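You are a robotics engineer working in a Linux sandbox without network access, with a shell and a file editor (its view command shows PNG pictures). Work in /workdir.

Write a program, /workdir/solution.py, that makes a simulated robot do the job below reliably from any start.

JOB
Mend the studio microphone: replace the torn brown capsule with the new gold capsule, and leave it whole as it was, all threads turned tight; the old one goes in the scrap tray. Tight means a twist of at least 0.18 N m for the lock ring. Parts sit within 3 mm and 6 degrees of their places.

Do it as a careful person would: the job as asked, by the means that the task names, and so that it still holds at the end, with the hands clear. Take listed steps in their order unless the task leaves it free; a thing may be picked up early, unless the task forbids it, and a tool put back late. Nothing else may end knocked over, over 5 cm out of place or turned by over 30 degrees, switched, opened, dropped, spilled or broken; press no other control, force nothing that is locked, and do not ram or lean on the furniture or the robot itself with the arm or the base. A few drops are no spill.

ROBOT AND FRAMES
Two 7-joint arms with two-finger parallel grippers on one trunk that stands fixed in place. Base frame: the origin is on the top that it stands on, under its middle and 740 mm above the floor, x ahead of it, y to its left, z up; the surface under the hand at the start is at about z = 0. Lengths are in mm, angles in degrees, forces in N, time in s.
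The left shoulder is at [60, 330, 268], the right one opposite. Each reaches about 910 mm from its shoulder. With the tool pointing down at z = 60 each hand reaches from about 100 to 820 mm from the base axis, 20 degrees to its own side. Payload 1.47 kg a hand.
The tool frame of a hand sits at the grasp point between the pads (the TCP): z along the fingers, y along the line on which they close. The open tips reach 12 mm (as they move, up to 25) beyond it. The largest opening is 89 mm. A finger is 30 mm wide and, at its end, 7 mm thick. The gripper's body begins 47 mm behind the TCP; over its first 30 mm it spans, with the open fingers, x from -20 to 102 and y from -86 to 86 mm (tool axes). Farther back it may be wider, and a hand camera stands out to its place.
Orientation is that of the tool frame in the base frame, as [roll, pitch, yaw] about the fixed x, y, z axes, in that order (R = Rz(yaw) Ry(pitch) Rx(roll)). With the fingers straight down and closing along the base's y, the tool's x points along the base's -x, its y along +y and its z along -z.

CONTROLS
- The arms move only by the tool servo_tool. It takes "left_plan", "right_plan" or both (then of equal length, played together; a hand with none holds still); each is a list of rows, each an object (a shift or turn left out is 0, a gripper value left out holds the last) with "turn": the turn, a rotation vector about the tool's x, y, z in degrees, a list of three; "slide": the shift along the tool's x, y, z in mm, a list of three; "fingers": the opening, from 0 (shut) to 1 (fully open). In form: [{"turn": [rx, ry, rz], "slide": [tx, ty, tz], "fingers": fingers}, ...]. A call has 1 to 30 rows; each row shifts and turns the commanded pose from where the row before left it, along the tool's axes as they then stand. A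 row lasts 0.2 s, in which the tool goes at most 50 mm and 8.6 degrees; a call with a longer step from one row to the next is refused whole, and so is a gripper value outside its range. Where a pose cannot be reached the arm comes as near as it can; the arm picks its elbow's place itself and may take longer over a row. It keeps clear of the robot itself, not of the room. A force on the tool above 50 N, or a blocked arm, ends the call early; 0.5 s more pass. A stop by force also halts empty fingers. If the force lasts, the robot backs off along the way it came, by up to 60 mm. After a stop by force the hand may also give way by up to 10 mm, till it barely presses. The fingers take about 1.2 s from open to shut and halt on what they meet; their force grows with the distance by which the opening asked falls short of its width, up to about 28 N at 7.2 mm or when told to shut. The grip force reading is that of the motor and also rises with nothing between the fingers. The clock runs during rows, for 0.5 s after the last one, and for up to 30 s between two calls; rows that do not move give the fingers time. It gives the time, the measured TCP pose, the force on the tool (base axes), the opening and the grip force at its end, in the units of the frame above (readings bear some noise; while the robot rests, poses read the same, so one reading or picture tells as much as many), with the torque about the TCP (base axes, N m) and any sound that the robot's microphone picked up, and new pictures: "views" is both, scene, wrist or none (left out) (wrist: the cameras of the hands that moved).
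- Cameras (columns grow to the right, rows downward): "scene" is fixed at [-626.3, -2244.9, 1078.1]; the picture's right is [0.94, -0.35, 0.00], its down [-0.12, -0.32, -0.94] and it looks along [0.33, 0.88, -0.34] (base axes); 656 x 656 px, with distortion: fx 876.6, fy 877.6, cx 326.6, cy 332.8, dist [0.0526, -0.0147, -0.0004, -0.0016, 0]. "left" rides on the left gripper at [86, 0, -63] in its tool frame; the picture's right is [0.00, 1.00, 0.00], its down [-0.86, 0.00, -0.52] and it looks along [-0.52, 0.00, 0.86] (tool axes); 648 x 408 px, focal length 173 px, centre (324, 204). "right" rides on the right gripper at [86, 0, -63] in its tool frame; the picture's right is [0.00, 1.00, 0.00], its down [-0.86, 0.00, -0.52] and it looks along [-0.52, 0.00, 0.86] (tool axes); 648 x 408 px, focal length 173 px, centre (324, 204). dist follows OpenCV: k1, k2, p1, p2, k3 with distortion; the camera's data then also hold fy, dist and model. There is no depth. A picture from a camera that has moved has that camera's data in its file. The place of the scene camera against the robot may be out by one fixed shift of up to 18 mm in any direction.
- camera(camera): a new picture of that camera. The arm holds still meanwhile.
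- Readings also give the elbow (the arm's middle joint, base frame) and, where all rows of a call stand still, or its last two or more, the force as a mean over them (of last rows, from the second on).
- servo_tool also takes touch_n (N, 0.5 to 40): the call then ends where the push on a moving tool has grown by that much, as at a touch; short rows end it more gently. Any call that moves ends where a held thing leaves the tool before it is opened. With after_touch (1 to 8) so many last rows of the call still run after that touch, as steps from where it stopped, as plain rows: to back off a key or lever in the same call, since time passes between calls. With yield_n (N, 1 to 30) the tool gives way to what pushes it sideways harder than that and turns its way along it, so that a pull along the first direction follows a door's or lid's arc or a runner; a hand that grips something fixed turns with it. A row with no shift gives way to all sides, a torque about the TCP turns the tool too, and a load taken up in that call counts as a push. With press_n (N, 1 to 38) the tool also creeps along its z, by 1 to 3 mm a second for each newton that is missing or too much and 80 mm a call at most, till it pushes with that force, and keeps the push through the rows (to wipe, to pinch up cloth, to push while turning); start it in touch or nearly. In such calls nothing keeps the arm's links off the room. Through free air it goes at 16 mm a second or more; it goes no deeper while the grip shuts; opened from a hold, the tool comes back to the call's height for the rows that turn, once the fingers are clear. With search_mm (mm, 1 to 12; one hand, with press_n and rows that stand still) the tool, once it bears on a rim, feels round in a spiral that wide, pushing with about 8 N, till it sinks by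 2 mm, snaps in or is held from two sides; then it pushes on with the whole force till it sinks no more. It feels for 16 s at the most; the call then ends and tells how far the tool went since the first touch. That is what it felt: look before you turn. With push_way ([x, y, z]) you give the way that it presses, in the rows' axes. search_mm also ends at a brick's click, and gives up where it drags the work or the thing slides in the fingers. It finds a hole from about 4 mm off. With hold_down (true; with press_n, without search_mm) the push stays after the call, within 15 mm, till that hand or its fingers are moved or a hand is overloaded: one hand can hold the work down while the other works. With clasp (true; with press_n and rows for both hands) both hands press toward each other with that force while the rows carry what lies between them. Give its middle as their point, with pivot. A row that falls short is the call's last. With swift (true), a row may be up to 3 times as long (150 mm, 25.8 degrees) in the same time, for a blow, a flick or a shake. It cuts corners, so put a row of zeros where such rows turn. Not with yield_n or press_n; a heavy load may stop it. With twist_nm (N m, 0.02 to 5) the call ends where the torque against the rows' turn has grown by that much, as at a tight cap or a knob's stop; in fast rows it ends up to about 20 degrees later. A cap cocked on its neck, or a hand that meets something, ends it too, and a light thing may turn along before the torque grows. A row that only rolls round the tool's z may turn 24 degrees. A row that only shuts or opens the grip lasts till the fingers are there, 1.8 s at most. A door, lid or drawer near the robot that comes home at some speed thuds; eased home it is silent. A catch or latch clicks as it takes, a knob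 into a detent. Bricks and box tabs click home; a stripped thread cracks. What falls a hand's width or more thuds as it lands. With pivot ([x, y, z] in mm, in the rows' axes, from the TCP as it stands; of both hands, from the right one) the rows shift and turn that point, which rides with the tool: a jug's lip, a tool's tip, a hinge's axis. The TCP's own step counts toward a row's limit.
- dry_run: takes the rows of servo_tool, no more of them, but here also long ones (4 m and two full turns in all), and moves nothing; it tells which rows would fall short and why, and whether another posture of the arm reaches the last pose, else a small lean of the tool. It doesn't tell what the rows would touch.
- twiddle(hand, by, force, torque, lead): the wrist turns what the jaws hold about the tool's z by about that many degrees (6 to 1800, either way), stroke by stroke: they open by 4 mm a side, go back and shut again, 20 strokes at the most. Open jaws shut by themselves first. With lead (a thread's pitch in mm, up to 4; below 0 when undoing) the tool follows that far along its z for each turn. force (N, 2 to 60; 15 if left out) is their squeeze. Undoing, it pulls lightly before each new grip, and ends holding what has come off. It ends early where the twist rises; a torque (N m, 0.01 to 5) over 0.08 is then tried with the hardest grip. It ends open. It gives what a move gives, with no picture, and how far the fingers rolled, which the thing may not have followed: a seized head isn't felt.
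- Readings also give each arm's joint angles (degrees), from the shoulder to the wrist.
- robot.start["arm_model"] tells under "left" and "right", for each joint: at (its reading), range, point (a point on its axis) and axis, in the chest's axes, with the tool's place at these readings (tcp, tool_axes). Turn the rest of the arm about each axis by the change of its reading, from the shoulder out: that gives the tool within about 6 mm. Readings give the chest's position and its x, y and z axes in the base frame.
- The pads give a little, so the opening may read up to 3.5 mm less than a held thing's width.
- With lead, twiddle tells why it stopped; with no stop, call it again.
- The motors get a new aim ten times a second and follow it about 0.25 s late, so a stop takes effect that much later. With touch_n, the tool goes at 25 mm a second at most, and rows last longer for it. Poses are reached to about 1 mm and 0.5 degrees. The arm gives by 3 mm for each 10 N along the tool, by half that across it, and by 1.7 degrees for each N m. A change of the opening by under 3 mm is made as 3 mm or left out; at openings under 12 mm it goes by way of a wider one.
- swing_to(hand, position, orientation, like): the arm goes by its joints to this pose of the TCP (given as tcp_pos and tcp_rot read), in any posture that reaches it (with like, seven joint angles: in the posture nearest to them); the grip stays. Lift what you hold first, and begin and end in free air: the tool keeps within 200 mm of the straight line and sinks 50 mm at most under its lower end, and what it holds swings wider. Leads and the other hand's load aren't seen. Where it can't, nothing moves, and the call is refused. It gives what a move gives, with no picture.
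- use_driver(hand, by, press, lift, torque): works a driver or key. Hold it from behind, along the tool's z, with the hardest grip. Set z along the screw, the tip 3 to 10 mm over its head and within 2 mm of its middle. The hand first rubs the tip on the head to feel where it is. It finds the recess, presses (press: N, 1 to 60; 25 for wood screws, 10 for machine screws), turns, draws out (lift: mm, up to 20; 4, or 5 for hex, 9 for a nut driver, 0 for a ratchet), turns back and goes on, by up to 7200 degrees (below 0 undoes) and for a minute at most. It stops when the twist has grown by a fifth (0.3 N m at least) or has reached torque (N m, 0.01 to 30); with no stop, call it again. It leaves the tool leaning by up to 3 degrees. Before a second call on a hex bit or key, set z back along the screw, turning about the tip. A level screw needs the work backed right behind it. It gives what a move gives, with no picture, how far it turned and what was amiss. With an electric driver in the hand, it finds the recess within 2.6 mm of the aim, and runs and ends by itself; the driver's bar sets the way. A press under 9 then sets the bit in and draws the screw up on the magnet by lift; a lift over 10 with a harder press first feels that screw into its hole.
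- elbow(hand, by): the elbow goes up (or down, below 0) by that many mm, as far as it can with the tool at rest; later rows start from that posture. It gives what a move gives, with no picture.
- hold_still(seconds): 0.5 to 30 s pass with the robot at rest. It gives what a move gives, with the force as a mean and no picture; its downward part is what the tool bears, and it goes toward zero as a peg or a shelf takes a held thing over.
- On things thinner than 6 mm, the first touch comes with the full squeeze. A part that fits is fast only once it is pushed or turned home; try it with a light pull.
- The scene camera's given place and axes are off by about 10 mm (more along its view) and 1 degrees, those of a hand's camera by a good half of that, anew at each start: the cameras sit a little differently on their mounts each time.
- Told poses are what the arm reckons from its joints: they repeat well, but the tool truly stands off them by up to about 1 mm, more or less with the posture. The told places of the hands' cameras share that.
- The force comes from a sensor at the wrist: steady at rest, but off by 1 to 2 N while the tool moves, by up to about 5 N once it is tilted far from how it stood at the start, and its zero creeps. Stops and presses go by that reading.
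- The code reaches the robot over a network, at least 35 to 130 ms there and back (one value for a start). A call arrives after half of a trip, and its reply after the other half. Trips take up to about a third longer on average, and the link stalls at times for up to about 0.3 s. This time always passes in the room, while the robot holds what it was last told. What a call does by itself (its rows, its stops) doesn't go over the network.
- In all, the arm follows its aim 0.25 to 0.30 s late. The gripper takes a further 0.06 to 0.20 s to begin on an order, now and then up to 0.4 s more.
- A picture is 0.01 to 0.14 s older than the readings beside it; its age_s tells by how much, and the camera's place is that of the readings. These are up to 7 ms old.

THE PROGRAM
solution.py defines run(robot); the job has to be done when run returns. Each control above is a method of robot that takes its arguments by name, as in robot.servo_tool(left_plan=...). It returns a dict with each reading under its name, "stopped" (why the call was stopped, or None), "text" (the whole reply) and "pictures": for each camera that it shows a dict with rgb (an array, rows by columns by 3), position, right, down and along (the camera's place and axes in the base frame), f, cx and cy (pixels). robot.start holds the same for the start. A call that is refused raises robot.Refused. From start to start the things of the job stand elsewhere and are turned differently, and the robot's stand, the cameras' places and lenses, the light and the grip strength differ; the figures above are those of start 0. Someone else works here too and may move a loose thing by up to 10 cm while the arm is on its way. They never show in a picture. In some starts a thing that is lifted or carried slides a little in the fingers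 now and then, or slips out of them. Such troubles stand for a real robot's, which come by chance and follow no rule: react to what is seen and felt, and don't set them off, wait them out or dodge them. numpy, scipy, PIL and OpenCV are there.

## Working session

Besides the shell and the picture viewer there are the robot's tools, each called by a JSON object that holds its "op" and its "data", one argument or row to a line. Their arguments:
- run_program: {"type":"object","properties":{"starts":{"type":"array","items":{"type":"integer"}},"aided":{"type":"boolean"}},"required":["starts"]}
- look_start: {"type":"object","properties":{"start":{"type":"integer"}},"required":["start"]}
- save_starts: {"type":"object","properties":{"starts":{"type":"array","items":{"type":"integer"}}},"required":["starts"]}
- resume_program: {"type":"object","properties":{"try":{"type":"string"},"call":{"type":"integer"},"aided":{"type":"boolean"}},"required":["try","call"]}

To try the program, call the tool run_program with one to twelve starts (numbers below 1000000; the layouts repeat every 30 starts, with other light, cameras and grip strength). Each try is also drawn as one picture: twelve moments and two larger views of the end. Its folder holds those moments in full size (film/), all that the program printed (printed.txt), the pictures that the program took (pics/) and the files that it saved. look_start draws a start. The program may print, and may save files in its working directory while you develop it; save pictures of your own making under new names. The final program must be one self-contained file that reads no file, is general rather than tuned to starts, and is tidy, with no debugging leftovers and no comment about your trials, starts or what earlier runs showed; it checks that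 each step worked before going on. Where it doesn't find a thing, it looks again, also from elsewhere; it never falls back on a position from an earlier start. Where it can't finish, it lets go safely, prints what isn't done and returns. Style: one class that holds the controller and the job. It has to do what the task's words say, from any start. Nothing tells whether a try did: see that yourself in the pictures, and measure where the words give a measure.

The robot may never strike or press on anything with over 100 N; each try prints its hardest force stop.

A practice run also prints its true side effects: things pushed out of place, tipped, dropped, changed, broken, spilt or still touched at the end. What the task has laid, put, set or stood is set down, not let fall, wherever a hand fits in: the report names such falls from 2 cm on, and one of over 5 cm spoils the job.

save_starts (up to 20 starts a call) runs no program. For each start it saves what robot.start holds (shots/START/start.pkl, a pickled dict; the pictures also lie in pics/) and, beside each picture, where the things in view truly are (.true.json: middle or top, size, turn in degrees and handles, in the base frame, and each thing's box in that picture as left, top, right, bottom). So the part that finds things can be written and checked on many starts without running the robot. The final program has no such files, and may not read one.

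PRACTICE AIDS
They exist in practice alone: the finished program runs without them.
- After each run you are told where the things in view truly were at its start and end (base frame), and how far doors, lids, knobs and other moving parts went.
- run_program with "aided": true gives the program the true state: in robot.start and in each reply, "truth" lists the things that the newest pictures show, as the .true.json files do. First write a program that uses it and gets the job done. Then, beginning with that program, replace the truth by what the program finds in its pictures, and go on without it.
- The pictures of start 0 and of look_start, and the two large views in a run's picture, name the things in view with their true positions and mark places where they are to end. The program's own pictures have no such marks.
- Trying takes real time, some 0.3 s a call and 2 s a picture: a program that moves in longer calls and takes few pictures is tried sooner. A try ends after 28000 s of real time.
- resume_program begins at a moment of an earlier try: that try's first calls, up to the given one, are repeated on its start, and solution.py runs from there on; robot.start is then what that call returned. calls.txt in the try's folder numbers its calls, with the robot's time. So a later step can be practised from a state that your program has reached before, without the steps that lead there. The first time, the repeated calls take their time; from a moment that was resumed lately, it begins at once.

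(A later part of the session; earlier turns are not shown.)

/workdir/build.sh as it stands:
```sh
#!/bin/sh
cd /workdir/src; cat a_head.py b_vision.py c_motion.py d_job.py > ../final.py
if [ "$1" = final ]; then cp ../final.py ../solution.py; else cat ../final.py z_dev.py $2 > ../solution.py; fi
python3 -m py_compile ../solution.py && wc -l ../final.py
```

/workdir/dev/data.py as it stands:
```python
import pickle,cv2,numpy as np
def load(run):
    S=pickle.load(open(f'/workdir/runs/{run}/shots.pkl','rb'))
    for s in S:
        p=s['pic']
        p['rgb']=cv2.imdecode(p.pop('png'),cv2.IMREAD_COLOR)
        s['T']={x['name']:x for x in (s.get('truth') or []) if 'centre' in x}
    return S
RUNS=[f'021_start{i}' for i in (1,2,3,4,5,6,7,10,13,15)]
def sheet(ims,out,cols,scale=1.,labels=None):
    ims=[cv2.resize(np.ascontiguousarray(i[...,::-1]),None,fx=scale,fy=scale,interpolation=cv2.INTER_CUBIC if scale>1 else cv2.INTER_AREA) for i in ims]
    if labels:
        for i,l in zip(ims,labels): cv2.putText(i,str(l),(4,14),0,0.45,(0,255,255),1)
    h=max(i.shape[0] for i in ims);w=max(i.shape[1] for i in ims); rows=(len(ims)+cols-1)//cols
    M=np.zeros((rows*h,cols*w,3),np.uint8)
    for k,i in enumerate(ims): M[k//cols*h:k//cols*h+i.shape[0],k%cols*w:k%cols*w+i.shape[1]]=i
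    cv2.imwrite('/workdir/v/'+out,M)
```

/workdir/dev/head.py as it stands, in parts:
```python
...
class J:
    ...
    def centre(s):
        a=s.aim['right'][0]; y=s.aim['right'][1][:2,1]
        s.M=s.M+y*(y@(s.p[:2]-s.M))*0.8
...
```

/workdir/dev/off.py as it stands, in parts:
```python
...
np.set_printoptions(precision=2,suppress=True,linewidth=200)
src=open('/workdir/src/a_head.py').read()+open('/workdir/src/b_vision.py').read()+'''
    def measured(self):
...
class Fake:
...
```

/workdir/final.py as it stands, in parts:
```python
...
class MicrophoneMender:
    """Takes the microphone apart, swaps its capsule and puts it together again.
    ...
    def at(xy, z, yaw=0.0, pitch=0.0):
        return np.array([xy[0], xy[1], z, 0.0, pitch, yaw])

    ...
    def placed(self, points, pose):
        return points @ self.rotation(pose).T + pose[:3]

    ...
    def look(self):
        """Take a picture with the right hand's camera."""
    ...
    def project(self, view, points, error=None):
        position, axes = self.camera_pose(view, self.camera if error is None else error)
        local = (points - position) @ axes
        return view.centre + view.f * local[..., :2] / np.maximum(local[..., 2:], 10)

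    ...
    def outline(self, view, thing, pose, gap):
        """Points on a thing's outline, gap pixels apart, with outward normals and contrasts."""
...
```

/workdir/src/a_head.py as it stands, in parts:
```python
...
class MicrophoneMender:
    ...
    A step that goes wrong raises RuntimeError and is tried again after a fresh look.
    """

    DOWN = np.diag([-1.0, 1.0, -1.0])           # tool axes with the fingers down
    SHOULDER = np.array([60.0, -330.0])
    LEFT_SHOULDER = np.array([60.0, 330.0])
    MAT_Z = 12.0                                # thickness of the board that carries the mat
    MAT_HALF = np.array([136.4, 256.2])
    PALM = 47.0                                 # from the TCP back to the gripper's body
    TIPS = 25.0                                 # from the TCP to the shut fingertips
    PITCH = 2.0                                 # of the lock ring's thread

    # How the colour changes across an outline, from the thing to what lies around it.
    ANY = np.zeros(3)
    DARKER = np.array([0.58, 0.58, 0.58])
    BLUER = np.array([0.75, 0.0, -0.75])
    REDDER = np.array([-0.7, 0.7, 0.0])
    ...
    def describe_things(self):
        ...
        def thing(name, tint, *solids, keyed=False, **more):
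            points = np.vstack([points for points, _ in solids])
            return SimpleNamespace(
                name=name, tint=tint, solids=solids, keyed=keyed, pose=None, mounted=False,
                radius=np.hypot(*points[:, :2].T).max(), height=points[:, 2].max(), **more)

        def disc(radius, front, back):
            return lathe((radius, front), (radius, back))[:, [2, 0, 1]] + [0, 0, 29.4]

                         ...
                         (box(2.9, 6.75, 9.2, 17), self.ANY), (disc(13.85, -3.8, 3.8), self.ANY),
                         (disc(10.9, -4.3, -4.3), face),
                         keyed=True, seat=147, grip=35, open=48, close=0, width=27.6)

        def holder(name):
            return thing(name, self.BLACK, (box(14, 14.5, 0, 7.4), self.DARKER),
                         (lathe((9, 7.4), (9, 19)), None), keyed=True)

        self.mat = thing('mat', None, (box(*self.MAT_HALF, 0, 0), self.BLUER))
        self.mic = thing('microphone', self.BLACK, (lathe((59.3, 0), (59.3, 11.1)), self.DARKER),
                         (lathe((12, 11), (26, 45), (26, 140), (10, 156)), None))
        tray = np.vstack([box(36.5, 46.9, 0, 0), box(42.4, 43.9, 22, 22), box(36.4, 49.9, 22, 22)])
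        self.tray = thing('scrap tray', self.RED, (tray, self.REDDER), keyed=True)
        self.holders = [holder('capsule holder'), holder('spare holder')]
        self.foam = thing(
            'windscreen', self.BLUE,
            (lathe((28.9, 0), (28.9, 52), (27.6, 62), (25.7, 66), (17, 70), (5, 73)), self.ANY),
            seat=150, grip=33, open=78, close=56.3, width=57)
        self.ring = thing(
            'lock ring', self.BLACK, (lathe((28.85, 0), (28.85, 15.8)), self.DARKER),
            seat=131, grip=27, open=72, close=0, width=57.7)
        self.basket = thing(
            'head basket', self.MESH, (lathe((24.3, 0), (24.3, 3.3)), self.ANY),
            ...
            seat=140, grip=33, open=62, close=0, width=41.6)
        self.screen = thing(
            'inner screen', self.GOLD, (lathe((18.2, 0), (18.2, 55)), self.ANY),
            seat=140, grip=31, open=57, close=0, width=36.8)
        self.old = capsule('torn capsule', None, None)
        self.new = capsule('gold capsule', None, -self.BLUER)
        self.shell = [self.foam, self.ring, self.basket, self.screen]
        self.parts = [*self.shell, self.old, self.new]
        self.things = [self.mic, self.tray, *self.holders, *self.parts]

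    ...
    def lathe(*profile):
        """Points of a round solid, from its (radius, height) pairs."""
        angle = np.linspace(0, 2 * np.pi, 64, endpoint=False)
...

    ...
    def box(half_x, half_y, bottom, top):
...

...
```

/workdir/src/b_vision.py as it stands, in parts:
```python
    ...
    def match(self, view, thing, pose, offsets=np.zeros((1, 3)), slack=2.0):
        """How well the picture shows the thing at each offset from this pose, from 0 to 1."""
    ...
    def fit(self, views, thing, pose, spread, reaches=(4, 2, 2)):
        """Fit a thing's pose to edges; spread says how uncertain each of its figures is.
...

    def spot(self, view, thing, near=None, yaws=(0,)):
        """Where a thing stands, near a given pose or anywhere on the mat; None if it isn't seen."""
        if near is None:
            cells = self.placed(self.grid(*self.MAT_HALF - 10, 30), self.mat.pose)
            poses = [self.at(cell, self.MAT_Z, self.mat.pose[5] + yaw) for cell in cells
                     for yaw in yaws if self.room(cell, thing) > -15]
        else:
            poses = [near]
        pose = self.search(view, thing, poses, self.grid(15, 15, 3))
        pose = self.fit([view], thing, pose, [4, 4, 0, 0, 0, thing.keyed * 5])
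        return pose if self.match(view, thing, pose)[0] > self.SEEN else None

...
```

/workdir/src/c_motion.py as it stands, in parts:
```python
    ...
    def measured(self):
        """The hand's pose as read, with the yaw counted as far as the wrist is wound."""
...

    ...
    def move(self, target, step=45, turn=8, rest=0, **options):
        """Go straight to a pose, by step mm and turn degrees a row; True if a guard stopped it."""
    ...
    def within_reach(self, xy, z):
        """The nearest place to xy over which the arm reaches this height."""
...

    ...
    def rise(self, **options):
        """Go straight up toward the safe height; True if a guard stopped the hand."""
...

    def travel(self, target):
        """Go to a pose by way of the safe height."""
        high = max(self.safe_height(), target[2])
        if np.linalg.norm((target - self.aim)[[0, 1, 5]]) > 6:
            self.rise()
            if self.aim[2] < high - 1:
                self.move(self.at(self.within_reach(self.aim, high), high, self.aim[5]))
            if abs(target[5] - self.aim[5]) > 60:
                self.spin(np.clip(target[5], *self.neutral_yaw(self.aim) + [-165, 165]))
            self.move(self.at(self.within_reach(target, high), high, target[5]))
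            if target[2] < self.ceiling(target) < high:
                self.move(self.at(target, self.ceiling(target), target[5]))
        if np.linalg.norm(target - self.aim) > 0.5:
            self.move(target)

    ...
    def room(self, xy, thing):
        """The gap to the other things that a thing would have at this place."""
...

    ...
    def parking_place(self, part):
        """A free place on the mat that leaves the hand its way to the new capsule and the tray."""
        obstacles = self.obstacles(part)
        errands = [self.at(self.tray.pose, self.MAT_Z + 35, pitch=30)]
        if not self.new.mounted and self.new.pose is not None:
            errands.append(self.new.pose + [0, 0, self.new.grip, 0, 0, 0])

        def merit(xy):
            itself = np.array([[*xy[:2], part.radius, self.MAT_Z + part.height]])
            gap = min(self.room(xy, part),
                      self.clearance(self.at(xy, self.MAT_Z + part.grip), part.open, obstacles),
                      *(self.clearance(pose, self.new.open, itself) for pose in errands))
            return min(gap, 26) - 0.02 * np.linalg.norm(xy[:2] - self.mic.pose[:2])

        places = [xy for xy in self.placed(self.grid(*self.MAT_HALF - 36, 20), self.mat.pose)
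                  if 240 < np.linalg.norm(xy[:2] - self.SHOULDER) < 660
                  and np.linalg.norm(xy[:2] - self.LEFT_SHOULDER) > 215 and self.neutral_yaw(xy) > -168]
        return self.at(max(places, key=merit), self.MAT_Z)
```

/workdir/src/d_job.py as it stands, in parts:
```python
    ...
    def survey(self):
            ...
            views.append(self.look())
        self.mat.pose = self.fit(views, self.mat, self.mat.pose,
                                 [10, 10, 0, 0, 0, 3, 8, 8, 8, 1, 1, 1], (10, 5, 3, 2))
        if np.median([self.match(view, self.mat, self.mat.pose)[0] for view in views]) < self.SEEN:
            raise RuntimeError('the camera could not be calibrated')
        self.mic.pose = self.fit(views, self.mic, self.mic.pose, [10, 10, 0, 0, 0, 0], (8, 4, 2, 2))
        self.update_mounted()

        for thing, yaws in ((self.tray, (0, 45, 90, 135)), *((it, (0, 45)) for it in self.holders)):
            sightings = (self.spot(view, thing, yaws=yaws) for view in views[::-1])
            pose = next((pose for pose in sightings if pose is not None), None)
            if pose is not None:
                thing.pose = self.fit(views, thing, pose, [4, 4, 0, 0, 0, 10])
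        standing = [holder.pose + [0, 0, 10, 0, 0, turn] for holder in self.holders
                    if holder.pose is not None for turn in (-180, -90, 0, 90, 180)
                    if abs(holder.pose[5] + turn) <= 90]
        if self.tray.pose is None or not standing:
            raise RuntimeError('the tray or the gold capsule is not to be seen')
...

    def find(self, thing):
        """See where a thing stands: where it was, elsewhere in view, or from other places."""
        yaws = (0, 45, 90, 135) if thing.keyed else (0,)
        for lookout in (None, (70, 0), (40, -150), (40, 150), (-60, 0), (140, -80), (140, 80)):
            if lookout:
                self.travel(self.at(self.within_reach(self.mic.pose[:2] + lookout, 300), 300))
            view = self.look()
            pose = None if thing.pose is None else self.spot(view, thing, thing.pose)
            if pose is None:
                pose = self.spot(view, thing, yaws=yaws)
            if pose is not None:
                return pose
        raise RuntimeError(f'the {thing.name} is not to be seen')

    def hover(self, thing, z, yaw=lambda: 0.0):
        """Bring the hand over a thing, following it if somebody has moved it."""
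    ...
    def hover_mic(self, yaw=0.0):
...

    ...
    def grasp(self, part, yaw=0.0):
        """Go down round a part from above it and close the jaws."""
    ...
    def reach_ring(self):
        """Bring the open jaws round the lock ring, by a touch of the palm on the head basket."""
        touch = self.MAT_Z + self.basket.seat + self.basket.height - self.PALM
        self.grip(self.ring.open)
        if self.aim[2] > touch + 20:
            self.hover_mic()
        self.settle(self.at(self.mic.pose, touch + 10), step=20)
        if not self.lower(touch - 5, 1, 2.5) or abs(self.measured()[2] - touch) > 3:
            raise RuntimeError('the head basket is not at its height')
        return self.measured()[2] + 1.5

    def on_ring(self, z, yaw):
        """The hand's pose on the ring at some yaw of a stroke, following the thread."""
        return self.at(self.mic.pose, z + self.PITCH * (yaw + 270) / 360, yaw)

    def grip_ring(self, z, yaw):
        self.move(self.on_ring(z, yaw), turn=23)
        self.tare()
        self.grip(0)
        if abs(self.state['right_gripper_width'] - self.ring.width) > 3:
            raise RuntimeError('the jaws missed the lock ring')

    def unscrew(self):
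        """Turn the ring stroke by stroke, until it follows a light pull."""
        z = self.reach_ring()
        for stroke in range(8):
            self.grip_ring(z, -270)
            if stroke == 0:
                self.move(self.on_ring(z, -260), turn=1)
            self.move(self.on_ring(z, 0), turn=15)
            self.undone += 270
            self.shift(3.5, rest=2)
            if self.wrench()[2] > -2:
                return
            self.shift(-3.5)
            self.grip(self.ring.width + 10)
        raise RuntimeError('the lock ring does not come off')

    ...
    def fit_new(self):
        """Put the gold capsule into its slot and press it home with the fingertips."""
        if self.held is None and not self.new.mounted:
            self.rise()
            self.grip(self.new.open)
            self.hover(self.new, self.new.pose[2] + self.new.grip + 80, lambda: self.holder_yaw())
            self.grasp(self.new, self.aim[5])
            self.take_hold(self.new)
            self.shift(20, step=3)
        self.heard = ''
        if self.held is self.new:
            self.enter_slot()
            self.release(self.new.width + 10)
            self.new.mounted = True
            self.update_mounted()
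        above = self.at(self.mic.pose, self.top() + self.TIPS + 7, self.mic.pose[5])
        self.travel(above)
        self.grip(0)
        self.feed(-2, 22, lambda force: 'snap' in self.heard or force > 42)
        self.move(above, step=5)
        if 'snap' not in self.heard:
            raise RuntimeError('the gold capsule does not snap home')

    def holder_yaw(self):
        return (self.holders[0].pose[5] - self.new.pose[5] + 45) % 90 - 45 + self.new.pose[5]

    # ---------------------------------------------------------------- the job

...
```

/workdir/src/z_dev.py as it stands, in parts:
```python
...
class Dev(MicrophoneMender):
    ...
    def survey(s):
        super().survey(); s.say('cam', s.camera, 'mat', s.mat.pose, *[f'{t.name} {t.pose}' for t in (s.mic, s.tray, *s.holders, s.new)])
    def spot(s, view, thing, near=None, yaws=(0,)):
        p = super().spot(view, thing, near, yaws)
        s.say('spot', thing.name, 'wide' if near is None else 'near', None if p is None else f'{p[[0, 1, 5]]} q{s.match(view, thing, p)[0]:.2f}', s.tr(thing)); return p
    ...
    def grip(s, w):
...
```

```bash
cd /workdir && cut -c1-230 runs/024_start30/log.txt | head -90; echo; grep -n -A32 "STEP take_off lock" runs/024_start35/log.txt | cut -c1-200
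```

```text
4 c1 s-1 STEP survey 
4 c3 s1 spot microphone wide [297.9  75.4  -0.7] q0.98 T[305  80] z12 y0 t0
21 c17 s8 spot scrap tray wide None T[ 380 -110] z12 y0 t0
21 c17 s8 spot scrap tray wide [ 379.2 -109.3   -0.4] q0.95 T[ 380 -110] z12 y0 t0
21 c17 s8 spot capsule holder wide [385.2 278.4   0.9] q0.98 
21 c17 s8 spot spare holder wide [385.4 269.5   1.1] q0.70 
21 c17 s8 cam [-5.5  2.4  0.4 -0.4  0.3 -0.5] mat [305.1  78.8  12.    0.    0.   -0.1] microphone [305.1  79.   12.    0.    0.   -0.7] scrap tray [ 379.3 -109.9   12.     0.     0.     0. ] spare holder [385.2 267.8  12.    0.  
21 c17 s8 STEP take_off windscreen
30 c20 s9 spot microphone near [304.8  79.2  -0.7] q0.96 T[305  80] z12 y0 t0
37 c24 s9 lower 195.0 False [305.2  78.5 194.5]
   ! 27 40.4 [] stopped in row 1 (right hand): the held thing left the tool; the commanded pose is now the [305.2, 79.2, 195.0] 55.9
40 c27 s9 grip 56.3 55.9 Mz 0.01 undone 0 [305.2  79.2 195.    0.2]
45 c30 s10 height windscreen err -9.1 q0.83 T[305  79] z232 y0 t1 tcp [305.3  78.6 274.7]
45 c30 s10 place [-100.2   79.7]
49 c33 s11 height windscreen err -11.8 q0.74 T[205 159] z30 y0 t0 tcp [205.3 158.4  75. ]
61 c41 s11 lower 43.0 True [204.8 158.7  49.1]
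63 c44 s12 spot windscreen near [204.6 159.2   0. ] q0.80 T[204 159] z12 y1 t0
63 c44 s12 STEP take_off lock ring
73 c52 s12 lower 166.0 True [302.4  78.  178.2]
Trying again: the head basket is not at its height
80 c56 s12 grip 72 72.5 Mz 0.18 undone 0 [305.4  79.2 259.3  -0. ]
80 c58 s13 spot microphone near [308.   58.7  -0.7] q0.96 T[308  60] z12 y20 t0
82 c60 s14 spot microphone near [308.2  58.1  -0.7] q0.97 T[308  60] z12 y20 t0
90 c66 s14 lower 166.0 True [307.3  57.8 171.1]
97 c69 s14 grip 0 56.9 Mz 0.00 undone 0 [ 308.4   56.   173.2 -270.3]
114 c77 s14 grip 0 56.9 Mz 0.00 undone 270 [ 307.6   56.2  173.2 -270. ]
128 c84 s14 grip 0 55.7 Mz 0.00 undone 540 [ 307.2   56.   174.2 -270.3]
142 c91 s14 grip 0 55.7 Mz 0.00 undone 810 [ 307.2   56.4  175.  -270.3]
157 c98 s14 grip 0 55.7 Mz 0.00 undone 1080 [ 306.8   55.9  175.  -270.4]
167 c101 s14 place [-103.4  -59.9]
177 c107 s14 lower 37.0 True [201.1  -4.4  38.5]
180 c110 s15 spot lock ring near [203.7  -4.5   0. ] q1.00 T[203  -4] z12 y-75 t0
180 c110 s15 STEP take_off head basket
184 c114 s16 spot microphone near [306.4  57.6  -0.7] q0.96 T[307  59] z12 y21 t0
194 c120 s16 lower 185.0 False [307.4  57.9 185.6]
198 c124 s16 grip 0 40.8 Mz 0.00 undone 1350 [306.6  57.5 185.5  -0.2]
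203 c126 s16 place [98.5 80.8]
213 c132 s16 lower 43.0 True [402.4 135.4  45.2]
216 c135 s17 spot head basket near [403.1 135.3   0. ] q0.81 T[403 136] z12 y70 t0
216 c135 s17 STEP take_off inner screen
220 c139 s18 spot microphone near [306.   57.6  -0.7] q0.91 T[307  59] z12 y21 t0
227 c143 s18 lower 183.0 False [305.4  57.1 182.1]
231 c147 s18 grip 0 36.5 Mz 0.00 undone 1350 [306.6  57.7 182.1  -0.1]
236 c149 s18 place [ -41.9 -139. ]
247 c155 s18 lower 41.0 True [260.7 -84.4  42.2]
249 c158 s19 spot inner screen near [261.  -84.5   0. ] q0.96 T[261 -84] z12 y68 t0
249 c158 s19 STEP scrap_old 
251 c160 s19 grip 48 48.5 Mz -0.01 undone 1350 [262.1 -83.2 242.6  -0.2]
253 c162 s20 spot microphone near [306.4  57.9  -0.7] q0.96 T[307  59] z12 y21 t0
254 c165 s22 slot yaw 18.0 T[307  59] z159 y21 t0
256 c167 s23 spot microphone near [306.3  57.6  18. ] q0.88 T[307  59] z12 y21 t0
263 c173 s23 lower 194.0 False [306.6  56.9 194. ]
267 c178 s23 grip 0 27.6 Mz 0.00 undone 1350 [306.7  58.3 194.2  17.9]
   ! 186 277.1 ['heard: pop']  [307.4, 59.3, 201.3] 27.6
277 c186 s23 feed 1.2 True 194.2:2.9 194.2:6.0 194.2:9.0 194.2:13.1 194.2:15.5 201.3:0.4
282 c191 s24 spot scrap tray near [ 378.2 -110.6    0.2] q0.92 T[ 380 -110] z12 y0 t0
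292 c197 s24 lower 32.0 True [ 381.8 -115.1   45.5]
293 c198 s24 grip 37.6 37.9 Mz 0.00 undone 1350 [ 381.8 -115.1   45.5   -0.3]
296 c202 s25 spot scrap tray near [ 379.  -110.4    0.2] q0.91 T[ 380 -110] z12 y0 t0
296 c203 s26 litter 0.16
296 c203 s26 STEP fit_new 
299 c205 s26 grip 48 48.0 Mz 0.02 undone 1350 [ 374.6 -113.   208.3   -0.2]
303 c209 s27 spot gold capsule near None T[325 210] z22 y0 t0
303 c209 s27 spot gold capsule wide None T[325 210] z22 y0 t0
309 c213 s28 spot gold capsule near None T[325 210] z22 y0 t0
309 c213 s28 spot gold capsule wide None T[325 210] z22 y0 t0
312 c215 s29 spot gold capsule near None T[325 210] z22 y0 t0
312 c215 s29 spot gold capsule wide [373.7 -61.5  89.5] q0.48 T[325 210] z22 y0 t0
320 c219 s30 spot gold capsule near None T[325 210] z22 y0 t0
320 c219 s30 spot gold capsule wide None T[325 210] z22 y0 t0
330 c224 s31 spot gold capsule near None T[325 210] z22 y0 t0
330 c224 s31 spot gold capsule wide None T[325 210] z22 y0 t0
333 c226 s32 spot gold capsule near [376.1 -69.   87.3] q0.50 T[325 210] z22 y0 t0
339 c230 s33 spot gold capsule near None T[325 210] z22 y0 t0
339 c230 s33 spot gold capsule wide [328.1 221.   90. ] q0.46 T[325 210] z22 y0 t0
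Trying again: a pose is out of reach
348 c236 s33 grip 48 48.0 Mz 0.03 undone 1350 [340.5 124.1 207.8  91.2]
Trying again: a pose is out of reach
352 c240 s33 grip 48 48.0 Mz 0.03 undone 1350 [339.5 124.9 207.8  91.2]
Trying again: a pose is out of reach
357 c244 s33 grip 48 48.0 Mz 0.03 undone 1350 [339.2 126.8 207.7  91.2]
Stopped: a pose is out of reach. Not done: fit the gold one; put the inner screen back; put the head basket back; put the lock ring back; put the windscreen back.
358 c245 s33 END

16:54 c42 s12 STEP take_off lock ring
17-81 c64 s12 lower 166.0 False [304.9 189.2 182.2]
18-Trying again: the head basket is not at its height
19-88 c68 s12 grip 72 71.6 Mz -0.19 undone 0 [305.1 185.5 257.6   1.1]
20-88 c70 s13 spot microphone near [314.5 196.4   0.4] q0.68 T[320 206] z12 y-33 t0
21-89 c72 s14 spot microphone near [319.5 206.7   0.4] q0.92 T[320 206] z12 y-33 t0
22-90 c74 s15 spot microphone near [319.4 206.6   0.4] q0.93 T[320 206] z12 y-33 t0
23-100 c82 s15 lower 166.0 True [319.2 206.2 172.4]
24-107 c85 s15 grip 0 57.2 Mz 0.00 undone 0 [ 319.2  217.   175.8 -268.8]
25-Trying again: the lock ring is stuck
26-123 c94 s16 spot microphone near [326.4 220.9   0.4] q0.87 T[326 220] z12 y-21 t0
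27-124 c96 s17 spot microphone near [326.3 220.8   0.4] q0.89 T[326 220] z12 y-21 t0
28-134 c104 s17 lower 166.0 True [326.9 221.2 172.6]
29-140 c107 s17 grip 0 56.8 Mz 0.00 undone 270 [ 325.6  230.9  174.5 -269.3]
30-Trying again: the lock ring is stuck
31-156 c116 s18 spot microphone near [340.8 236.    0.4] q0.77 T[347 238] z11 y25 t4
32-158 c118 s19 spot microphone near [346.6 243.9   0.4] q0.90 T[347 238] z11 y25 t4
33-159 c120 s20 spot microphone near [346.5 243.7   0.4] q0.92 T[347 238] z11 y25 t4
34-   ! 121 161.4 [] stopped in row 4 (right hand): the force on the tool passed its limit at 50 N (the reading [358.9, 241.9, 200.3] 78.8
35-Stopped: stopped in row 4 (right hand): the force on the tool passed its limit at 50 N (the readings are from after the stop); the commanded pose is now the measured one. Not done: take off the loc
36-161 c121 s20 END
```

```bash
cd /workdir && sed -n 48,66p runs/024_start35/calls.txt | cut -c1-260; cd dev && cat > t5.py <<'E'
from data import *
S=load('024_start30')
print([s['st']['stopped'] for s in S if s['st']['stopped']][:2])
from off import MicrophoneMender,Fake
m=MicrophoneMender(Fake(S)); m.camera=np.array([-5.5,2.4,.4,-.4,.3,-.5]); ims=[]
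for i in (2,3,4,5,6,7,8,9):
    m.robot.cur=S[i]; m.state=S[i]['st']; v=m.look(); c=m.project(v,np.array([352,245,20.])).astype(int); c=np.clip(c,60,[588,348])
    im=cv2.resize(v.rgb.astype(np.uint8)[c[1]-60:c[1]+60,c[0]-60:c[0]+60],None,fx=3.5,fy=3.5,interpolation=cv2.INTER_CUBIC)
    for xy in((380,279),(325,209)):
        P=m.placed(m.outline(v,m.holders[0],m.at(xy,12),2)[0],m.at(xy,12))
        for a in m.project(v,P): cv2.circle(im,tuple(np.round((a-c+60.5)*3.5-.5).astype(int)),1,(0,255,0),-1)
    ims.append(im)
sheet(ims,'s.png',4,1)
E
python3 t5.py
```

```text
48 60.6 s servo_tool
49 62.3 s servo_tool
50 63.5 s servo_tool
51 65.0 s servo_tool
52 66.2 s servo_tool
53 67.6 s servo_tool
54 68.8 s servo_tool
55 70.0 s servo_tool
56 71.2 s servo_tool
57 72.6 s servo_tool
58 73.8 s servo_tool
59 74.7 s servo_tool
60 75.9 s servo_tool
61 77.0 s servo_tool
62 78.2 s servo_tool
63 79.5 s servo_tool
64 80.7 s servo_tool
65 82.2 s servo_tool
66 83.9 s servo_tool
[]
```

View /workdir/v/s.png

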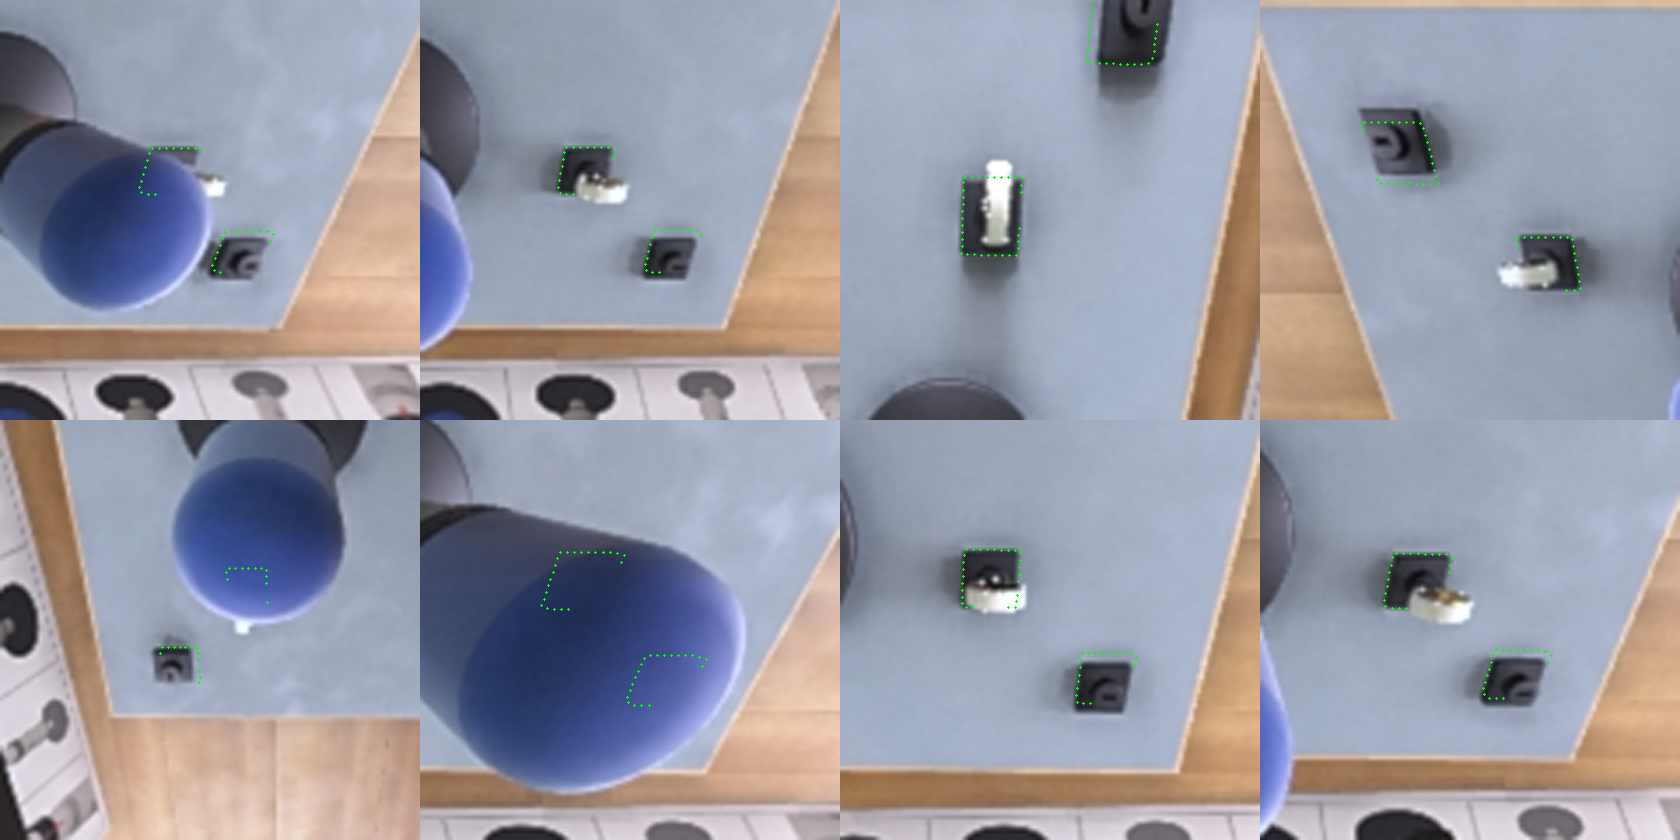

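```bash
cd /workdir && cat > dev/ed.py <<'E'
def sub(path,old,new,count=1):
    p='/workdir/src/'+path; s=open(p).read()
    assert s.count(old)>=1,('missing',old[:70])
    assert count!=1 or s.count(old)==1,('ambiguous',old[:70])
    open(p,'w').write(s.replace(old,new))
def between(path,a,b,new):
    p='/workdir/src/'+path; s=open(p).read(); i=s.index(a); j=s.index(b,i) if b else len(s)
    open(p,'w').write(s[:i]+new+s[j:])
A,B,C,D,Z='a_head.py','b_vision.py','c_motion.py','d_job.py','z_dev.py'
E
cd dev && python3 - <<'E'
from ed import *
between(A,"        def holder(name):","        self.mat = thing","")
sub(A,"        self.holders = [holder('capsule holder'), holder('spare holder')]\n",'''        holder = (np.vstack([box(14, 14.5, 0, 7.4), lathe((9, 19))]), self.DARKER)
        self.holder = thing(
            'gold capsule in its holder', None, holder, (box(2.9, 6.75, 19, 27), None),
            (disc(13.85, -3.8, 3.8) + [0, 0, self.IN_HOLDER], self.ANY), keyed=True)
        self.spare = thing('empty holder', self.BLACK, holder, keyed=True)
''')
sub(A,"*self.holders, *self.parts]","self.holder, self.spare, *self.parts]")
sub(A,"    PALM = 47.0","    IN_HOLDER = 10.0                            # height of a capsule's foot in a holder\n    PALM = 47.0")
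sub(B,"def spot(self, view, thing, near=None, yaws=(0,)):","def spot(self, view, thing, near=None):")
sub(B,"            poses = [self.at(cell, self.MAT_Z, self.mat.pose[5] + yaw) for cell in cells\n                     for yaw in yaws if self.room(cell, thing) > -15]\n",
"            yaws = self.mat.pose[5] + np.array([0, 45, -45, 90] if thing.keyed else [0])\n            poses = [self.at(cell, self.MAT_Z, yaw) for cell in cells\n                     if self.room(cell, thing) > -25 for yaw in yaws]\n")
sub(B,"        return pose if self.match(view, thing, pose)[0] > self.SEEN else None","        seen = self.match(view, thing, pose)[0] > self.SEEN and self.room(pose, thing) > -20\n        return pose if seen else None")
between(D,"        for thing, yaws in ((self.tray","    def find(self",'''        for thing in (self.tray, self.holder, self.spare):
            sightings = [self.spot(view, thing) for view in views[1::2]]
            sightings = [pose for pose in sightings if pose is not None]
            if sightings:
                pose = max(sightings, key=lambda pose: sum(
                    self.match(view, thing, pose)[0] for view in views))
                thing.pose = self.fit(views, thing, pose, [4, 4, 0, 0, 0, 15])
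            elif thing is not self.spare:
                thing.pose = self.find(thing)

''')
sub(D,"        yaws = (0, 45, 90, 135) if thing.keyed else (0,)\n","")
sub(D,"self.spot(view, thing, yaws=yaws)","self.spot(view, thing)")
sub(D,'''        self.grip(self.ring.open)
        if self.aim[2] > touch + 20:
            self.hover_mic()
''','''        self.rise()
        self.grip(self.ring.open)
        self.hover_mic()
''')
sub(D,"        return self.measured()[2] + 1.5\n","        return self.aim[:3] + [0, 0, 1.5]\n")
sub(D,"def on_ring(self, z, yaw):","def on_ring(self, centre, yaw):")
sub(D,"self.at(self.mic.pose, z + self.PITCH * (yaw + 270) / 360, yaw)","self.at(centre, centre[2] + self.PITCH * (yaw + 270) / 360, yaw)")
sub(D,"on_ring(z, ","on_ring(centre, ",0); sub(D,"grip_ring(self, z, ","grip_ring(self, centre, "); sub(D,"grip_ring(z, ","grip_ring(centre, ",0); sub(D,"z = self.reach_ring()","centre = self.reach_ring()",0)
sub(D,'''            self.hover(self.new, self.new.pose[2] + self.new.grip + 80, lambda: self.holder_yaw())
            self.grasp(self.new, self.aim[5])
''','''            self.hover(self.holder, self.MAT_Z + 125, lambda: self.holder.pose[5])
            self.new.pose = self.holder.pose + [0, 0, self.IN_HOLDER, 0, 0, 0]
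            self.grasp(self.new, self.new.pose[5])
''')
between(D,"    def holder_yaw","    # ---------------------------------------------------------------- the job","")
between(C,"        if not self.new.mounted and self.new.pose","\n        def merit",'''        if not self.new.mounted:
            errands.append(self.holder.pose + [0, 0, self.IN_HOLDER + self.new.grip, 0, 0, 0])
''')
sub(C,'''            self.move(self.at(self.within_reach(target, high), high, target[5]))
''','''            self.move(self.at(self.within_reach(target, high), high, target[5]))
            if np.abs(self.measured() - self.aim).max() > 1.5:
                self.aim = self.measured()
''')
sub(Z,"def spot(s, view, thing, near=None, yaws=(0,)):","def spot(s, view, thing, near=None):"); sub(Z,"near, yaws)","near)"); sub(Z,"*s.holders, s.new)","s.holder, s.spare)"); sub(Z,"TN = {","TN = {'gold capsule in its holder': 'new gold capsule', ")
E
cd ..; ./build.sh; cat > dev/t6.py <<'E'
import sys; sys.path.insert(0,'/workdir'); sys.path.insert(0,'/workdir/dev')
from data import *; from final import *; import time
np.set_printoptions(precision=1,suppress=True)
class Fake:
    def __init__(s,S): s.S=S; s.start=dict(S[0]['st'],pictures={'right':S[0]['pic']})
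    def camera(s,camera): return {'pictures':{'right':s.cur['pic']}}
for run in RUNS[::2]:
    S=load(run); m=MicrophoneMender(Fake(S)); order=iter([0,0,0,2,3,4,5,6,7]); look=m.look
    def lk():
        s=S[next(order)]; m.robot.cur=s; m.state=s['st']; return look()
    m.look=lk; m.move=lambda *a,**k:None; t=time.time(); m.survey(); M=m.mic.pose*[1,1,0,0,0,0]
    print(run,m.mic.pose[:2],*[(x.pose-M)[[0,1,5]] for x in(m.tray,m.holder,m.spare)],'%.1fs'%(time.time()-t),end=' ')
    for x in m.shell: x.mounted=False; x.pose=None
    order=iter([[i for i,s in enumerate(S) if s['tag']=='hover new gold capsule'][0]]); v=m.look(); p=m.spot(v,m.holder,m.holder.pose); print((p-M)[[0,1,5]],m.match(v,m.holder,p))
E
python3 dev/t6.py
```

```text
995 ../final.py
021_start1 [306.   78.5] [  74.3 -189.2   -0.1] [ 20.3 129.9   0.4] [ 80.2 199.3  89.8] 16.6s [ 20.2 131.3   0.4] [0.9]
021_start3 [305.2  79.5] [  74.  -188.6   -0.1] [ 20.1 130.    0.7] [ 80.5 199.6  89.6] 17.4s [ 19.2 130.    0.7] [0.9]
021_start5 [305.7 180.4] [  74.3 -189.     0.2] [ 20.2 129.4   0.1] [ 80.2 198.8  90.1] 16.5s [ 20.  130.8   0.5] [0.9]
021_start7 [304.3  80.3] [  74.9 -188.5    0.1] [ 20.  130.1   0.8] [ 79.4 199.8  90.6] 16.7s [ 19.2 130.    0.5] [0.9]
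021_start13 [305.9 180.1] [  74.1 -189.6   -0.1] [ 20.3 129.6   0.1] [ 80.4 199.1  89.7] 18.0s [ 20.3 130.6  -0.4] [0.9]
```

```bash
cd /workdir/dev && python3 - <<'E'
from ed import *
sub(B,"        seen = self.match(view, thing, pose)[0]","        pose[5] = (pose[5] + 90) % 180 - 90\n        seen = self.match(view, thing, pose)[0]")
E
cd ..; ./build.sh
```

```text
996 ../final.py
```

{"op": "run_program", "data": {
  "starts": [30,35,31,32,39,40,45,54],
  "aided": true
}}

```text
start 30: the program ran to its end; ended at 594 s after 391 calls; force stops 0; side effects: none; picture: runs/025_start30/film.png
truly, at the start (base frame, mm): windscreen middle [305.0, 80.0, 199.0], turned -90.0 degrees; new gold capsule middle [325.0, 210.0, 44.0], turned -90.0 degrees; lock ring middle [305.0, 80.0, 151.0], turned -90.0 degrees; mic scrap top [380.0, -110.0, 16.0], turned -90.0 degrees; studio microphone middle [305.0, 80.0, 90.0], turned -90.0 degrees; scrap tray middle [380.0, -110.0, 23.0], turned -90.0 degrees; microphone leaflet middle [571.0, 282.0, 133.0], turned -88.0 degrees; microphone board middle [305.0, 80.0, 16.0], turned -90.0 degrees
truly, at the end (base frame, mm): windscreen middle [305.0, 80.0, 199.0], turned -87.0 degrees; new gold capsule middle [305.0, 80.0, 181.0], turned -87.0 degrees; lock ring middle [305.0, 80.0, 151.0], turned 178.0 degrees; torn brown capsule middle [387.0, -106.0, 20.0], turned -82.0 degrees; mic scrap top [380.0, -110.0, 16.0], turned -90.0 degrees; studio microphone middle [305.0, 80.0, 90.0], turned -90.0 degrees; microphone board middle [305.0, 80.0, 16.0], turned -90.0 degrees; scrap tray middle [380.0, -110.0, 23.0], turned -90.0 degrees; microphone leaflet middle [571.0, 282.0, 133.0], turned -88.0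 degrees
The microphone is mended.

start 35: the program ran to its end; ended at 605 s after 407 calls; force stops 0; side effects: none; picture: runs/025_start35/film.png
truly, at the start (base frame, mm): windscreen middle [305.0, 180.0, 199.0], turned -90.0 degrees; new gold capsule middle [325.0, 310.0, 44.0], turned -90.0 degrees; lock ring middle [305.0, 180.0, 151.0], turned -90.0 degrees; mic scrap top [380.0, -10.0, 16.0], turned -90.0 degrees; studio microphone middle [305.0, 180.0, 90.0], turned -90.0 degrees; scrap tray middle [380.0, -10.0, 23.0], turned -90.0 degrees
truly, at the end (base frame, mm): windscreen middle [304.0, 180.0, 199.0], turned -88.0 degrees; new gold capsule middle [305.0, 180.0, 181.0], turned -90.0 degrees; lock ring middle [305.0, 180.0, 151.0], turned 175.0 degrees; torn brown capsule middle [390.0, -14.0, 20.0], turned -93.0 degrees; mic scrap top [380.0, -10.0, 16.0], turned -90.0 degrees; studio microphone middle [305.0, 180.0, 90.0], turned -89.0 degrees; microphone board middle [305.0, 180.0, 16.0], turned -90.0 degrees; scrap tray middle [380.0, -10.0, 23.0], turned -90.0 degrees; microphone leaflet middle [574.0, 371.0, 133.0], turned -89.0 degrees
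The microphone is mended.

start 31: the program ran to its end; ended at 605 s after 394 calls; force stops 0; side effects: none; picture: runs/025_start31/film.png
truly, at the start (base frame, mm): head basket middle [305.0, 80.0, 185.0], turned -90.0 degrees; windscreen middle [305.0, 80.0, 199.0], turned -90.0 degrees; new gold capsule middle [325.0, 210.0, 44.0], turned -90.0 degrees; lock ring middle [305.0, 80.0, 151.0], turned -90.0 degrees; mic scrap top [380.0, -110.0, 16.0], turned -90.0 degrees; studio microphone middle [305.0, 80.0, 90.0], turned -90.0 degrees; microphone leaflet middle [583.0, 242.0, 133.0], turned -92.0 degrees; scrap tray middle [380.0, -110.0, 23.0], turned -90.0 degrees
truly, at the end (base frame, mm): head basket middle [305.0, 80.0, 185.0], turned -90.0 degrees; windscreen middle [305.0, 80.0, 199.0], turned -90.0 degrees; new gold capsule middle [305.0, 80.0, 181.0], turned -88.0 degrees; lock ring middle [305.0, 80.0, 151.0], turned 138.0 degrees; torn brown capsule middle [380.0, -112.0, 20.0], turned -89.0 degrees; mic scrap top [380.0, -110.0, 16.0], turned -90.0 degrees; studio microphone middle [305.0, 80.0, 90.0], turned -91.0 degrees; microphone board middle [305.0, 80.0, 16.0], turned -90.0 degrees; scrap tray middle [380.0, -110.0, 23.0], turned -90.0 degrees; microphone leaflet middle [583.0, 242.0, 133.0], turned -92.0 degrees
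The microphone is mended.

start 32: the program ran to its end; ended at 601 s after 396 calls; force stops 0; side effects: none; picture: runs/025_start32/film.png
truly, at the start (base frame, mm): windscreen middle [305.0, 80.0, 199.0], turned -90.0 degrees; new gold capsule middle [325.0, 210.0, 44.0], turned -90.0 degrees; lock ring middle [305.0, 80.0, 151.0], turned -90.0 degrees; mic scrap top [380.0, -110.0, 16.0], turned -90.0 degrees; studio microphone middle [305.0, 80.0, 90.0], turned -90.0 degrees; microphone leaflet middle [564.0, 296.0, 133.0], turned -91.0 degrees; scrap tray middle [380.0, -110.0, 23.0], turned -90.0 degrees; microphone board middle [305.0, 80.0, 16.0], turned -90.0 degrees
truly, at the end (base frame, mm): windscreen middle [305.0, 80.0, 199.0], turned -92.0 degrees; new gold capsule middle [305.0, 80.0, 181.0], turned -93.0 degrees; lock ring middle [305.0, 80.0, 151.0], turned 174.0 degrees; torn brown capsule middle [384.0, -111.0, 20.0], turned -86.0 degrees; mic scrap top [380.0, -110.0, 16.0], turned -90.0 degrees; studio microphone middle [305.0, 80.0, 90.0], turned -90.0 degrees; microphone board middle [305.0, 80.0, 16.0], turned -90.0 degrees; scrap tray middle [380.0, -110.0, 23.0], turned -90.0 degrees; microphone leaflet middle [564.0, 296.0, 133.0], turned -91.0 degrees
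The microphone is mended.

start 39: the program ran to its end; ended at 654 s after 417 calls; force stops 0; side effects: none; picture: runs/025_start39/film.png
truly, at the start (base frame, mm): head basket middle [305.0, 80.0, 185.0], turned -90.0 degrees; windscreen middle [305.0, 80.0, 199.0], turned -90.0 degrees; new gold capsule middle [325.0, 210.0, 44.0], turned -90.0 degrees; lock ring middle [305.0, 80.0, 151.0], turned -90.0 degrees; mic scrap top [380.0, -110.0, 16.0], turned -90.0 degrees; scrap tray middle [380.0, -110.0, 23.0], turned -90.0 degrees; studio microphone middle [305.0, 80.0, 90.0], turned -90.0 degrees; microphone board middle [305.0, 80.0, 16.0], turned -90.0 degrees; microphone leaflet middle [568.0, 246.0, 133.0], turned -88.0 degrees
truly, at the end (base frame, mm): head basket middle [305.0, 80.0, 185.0], turned -90.0 degrees; windscreen middle [305.0, 80.0, 199.0], turned -90.0 degrees; new gold capsule middle [305.0, 80.0, 181.0], turned -91.0 degrees; lock ring middle [305.0, 80.0, 151.0], turned 137.0 degrees; torn brown capsule middle [390.0, -108.0, 20.0], turned -85.0 degrees; mic scrap top [380.0, -110.0, 16.0], turned -90.0 degrees; studio microphone middle [305.0, 80.0, 90.0], turned -90.0 degrees; microphone board middle [305.0, 80.0, 16.0], turned -90.0 degrees; scrap tray middle [380.0, -110.0, 23.0], turned -90.0 degrees; microphone leaflet middle [568.0, 246.0, 133.0], turned -88.0 degrees
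The microphone is mended.

start 40: the program ran to its end; ended at 601 s after 405 calls; force stops 0; side effects: none; picture: runs/025_start40/film.png
truly, at the start (base frame, mm): windscreen middle [305.0, 30.0, 199.0], turned -90.0 degrees; new gold capsule middle [325.0, 160.0, 44.0], turned -90.0 degrees; lock ring middle [305.0, 30.0, 151.0], turned -90.0 degrees; mic scrap top [380.0, -160.0, 16.0], turned -90.0 degrees; microphone leaflet middle [574.0, 201.0, 133.0], turned -87.0 degrees; studio microphone middle [305.0, 30.0, 90.0], turned -90.0 degrees; scrap tray middle [380.0, -160.0, 23.0], turned -90.0 degrees
truly, at the end (base frame, mm): windscreen middle [306.0, 30.0, 198.0], turned -84.0 degrees; new gold capsule middle [305.0, 30.0, 181.0], turned -92.0 degrees; lock ring middle [305.0, 30.0, 151.0], turned 175.0 degrees; torn brown capsule middle [381.0, -159.0, 20.0], turned -89.0 degrees; mic scrap top [380.0, -160.0, 16.0], turned -90.0 degrees; studio microphone middle [305.0, 30.0, 90.0], turned -90.0 degrees; microphone board middle [305.0, 30.0, 16.0], turned -90.0 degrees; scrap tray middle [380.0, -160.0, 23.0], turned -90.0 degrees; microphone leaflet middle [574.0, 201.0, 133.0], turned -87.0 degrees
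The microphone is mended.

start 45: the program ran to its end; ended at 256 s after 155 calls; force stops 1, the hardest at 52 N; side effects: mic worn is still touched; picture: runs/025_start45/film.png
truly, at the start (base frame, mm): windscreen middle [305.0, -20.0, 199.0], turned -90.0 degrees; new gold capsule middle [325.0, 110.0, 44.0], turned -90.0 degrees; lock ring middle [305.0, -20.0, 151.0], turned -90.0 degrees; mic scrap top [380.0, -210.0, 16.0], turned -90.0 degrees; studio microphone middle [305.0, -20.0, 90.0], turned -90.0 degrees; scrap tray middle [380.0, -210.0, 23.0], turned -90.0 degrees; microphone leaflet middle [589.0, 160.0, 133.0], turned -90.0 degrees; microphone board middle [305.0, -20.0, 16.0], turned -90.0 degrees
truly, at the end (base frame, mm): inner screen middle [326.0, -337.0, 18.0], turned -90.0 degrees; head basket middle [210.0, -59.0, 35.0], turned 78.0 degrees; windscreen middle [205.0, 59.0, 49.0], turned -89.0 degrees; new gold capsule middle [325.0, 110.0, 44.0], turned -90.0 degrees; lock ring middle [270.0, -138.0, 41.0], turned -41.0 degrees; torn brown capsule middle [302.0, -17.0, 181.0], turned -86.0 degrees; mic scrap top [380.0, -210.0, 16.0], turned -90.0 degrees; studio microphone middle [302.0, -17.0, 90.0], turned -86.0 degrees; microphone board middle [305.0, -20.0, 16.0], turned -90.0 degrees; scrap tray middle [380.0, -210.0, 23.0], turned -90.0 degrees; microphone leaflet middle [589.0, 160.0, 133.0], turned -90.0 degrees
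Trying again: stopped in row 5 (right hand): the force on the tool passed its limit at 52 N (the readings are from after the stop); the commanded pose is now the measured one
 Trying again: the jaws missed the head basket
 Trying again: the jaws missed the head basket
 Trying again: the jaws missed the head basket
 Stopped: the jaws missed the head basket. Not done: take off the head basket; take off the inner screen; scrap the torn capsule; fit the gold one; put the inner screen back; put the head basket back;

start 54: the program ran to its end; ended at 165 s after 96 calls; force stops 0; side effects: mic body tipped; mic body was pushed out of place; picture: runs/025_start54/film.png
truly, at the start (base frame, mm): windscreen middle [305.0, 130.0, 199.0], turned -90.0 degrees; new gold capsule middle [325.0, 260.0, 44.0], turned -90.0 degrees; lock ring middle [305.0, 130.0, 151.0], turned -90.0 degrees; mic scrap top [380.0, -60.0, 16.0], turned -90.0 degrees; studio microphone middle [305.0, 130.0, 90.0], turned -90.0 degrees; scrap tray middle [380.0, -60.0, 23.0], turned -90.0 degrees; microphone board middle [305.0, 130.0, 16.0], turned -90.0 degrees
truly, at the end (base frame, mm): head basket middle [279.0, 384.0, 33.0], turned 176.0 degrees; windscreen middle [404.0, 210.0, 49.0], turned -88.0 degrees; new gold capsule middle [325.0, 260.0, 44.0], turned -90.0 degrees; lock ring middle [166.0, 358.0, 20.0], turned 40.0 degrees; mic scrap top [380.0, -60.0, 16.0], turned -90.0 degrees; studio microphone middle [287.0, 289.0, 52.0], turned 130.0 degrees; microphone board middle [305.0, 130.0, 16.0], turned -90.0 degrees; microphone leaflet middle [560.0, 317.0, 133.0], turned -90.0 degrees; scrap tray middle [380.0, -60.0, 23.0], turned -90.0 degrees
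Trying again: the lock ring has slipped out
 Trying again: a pose is out of reach
 Trying again: a pose is out of reach
 Stopped: a pose is out of reach. Not done: take off the lock ring; take off the head basket; take off the inner screen; scrap the torn capsule; fit the gold one; put the inner screen back; put the hea
```

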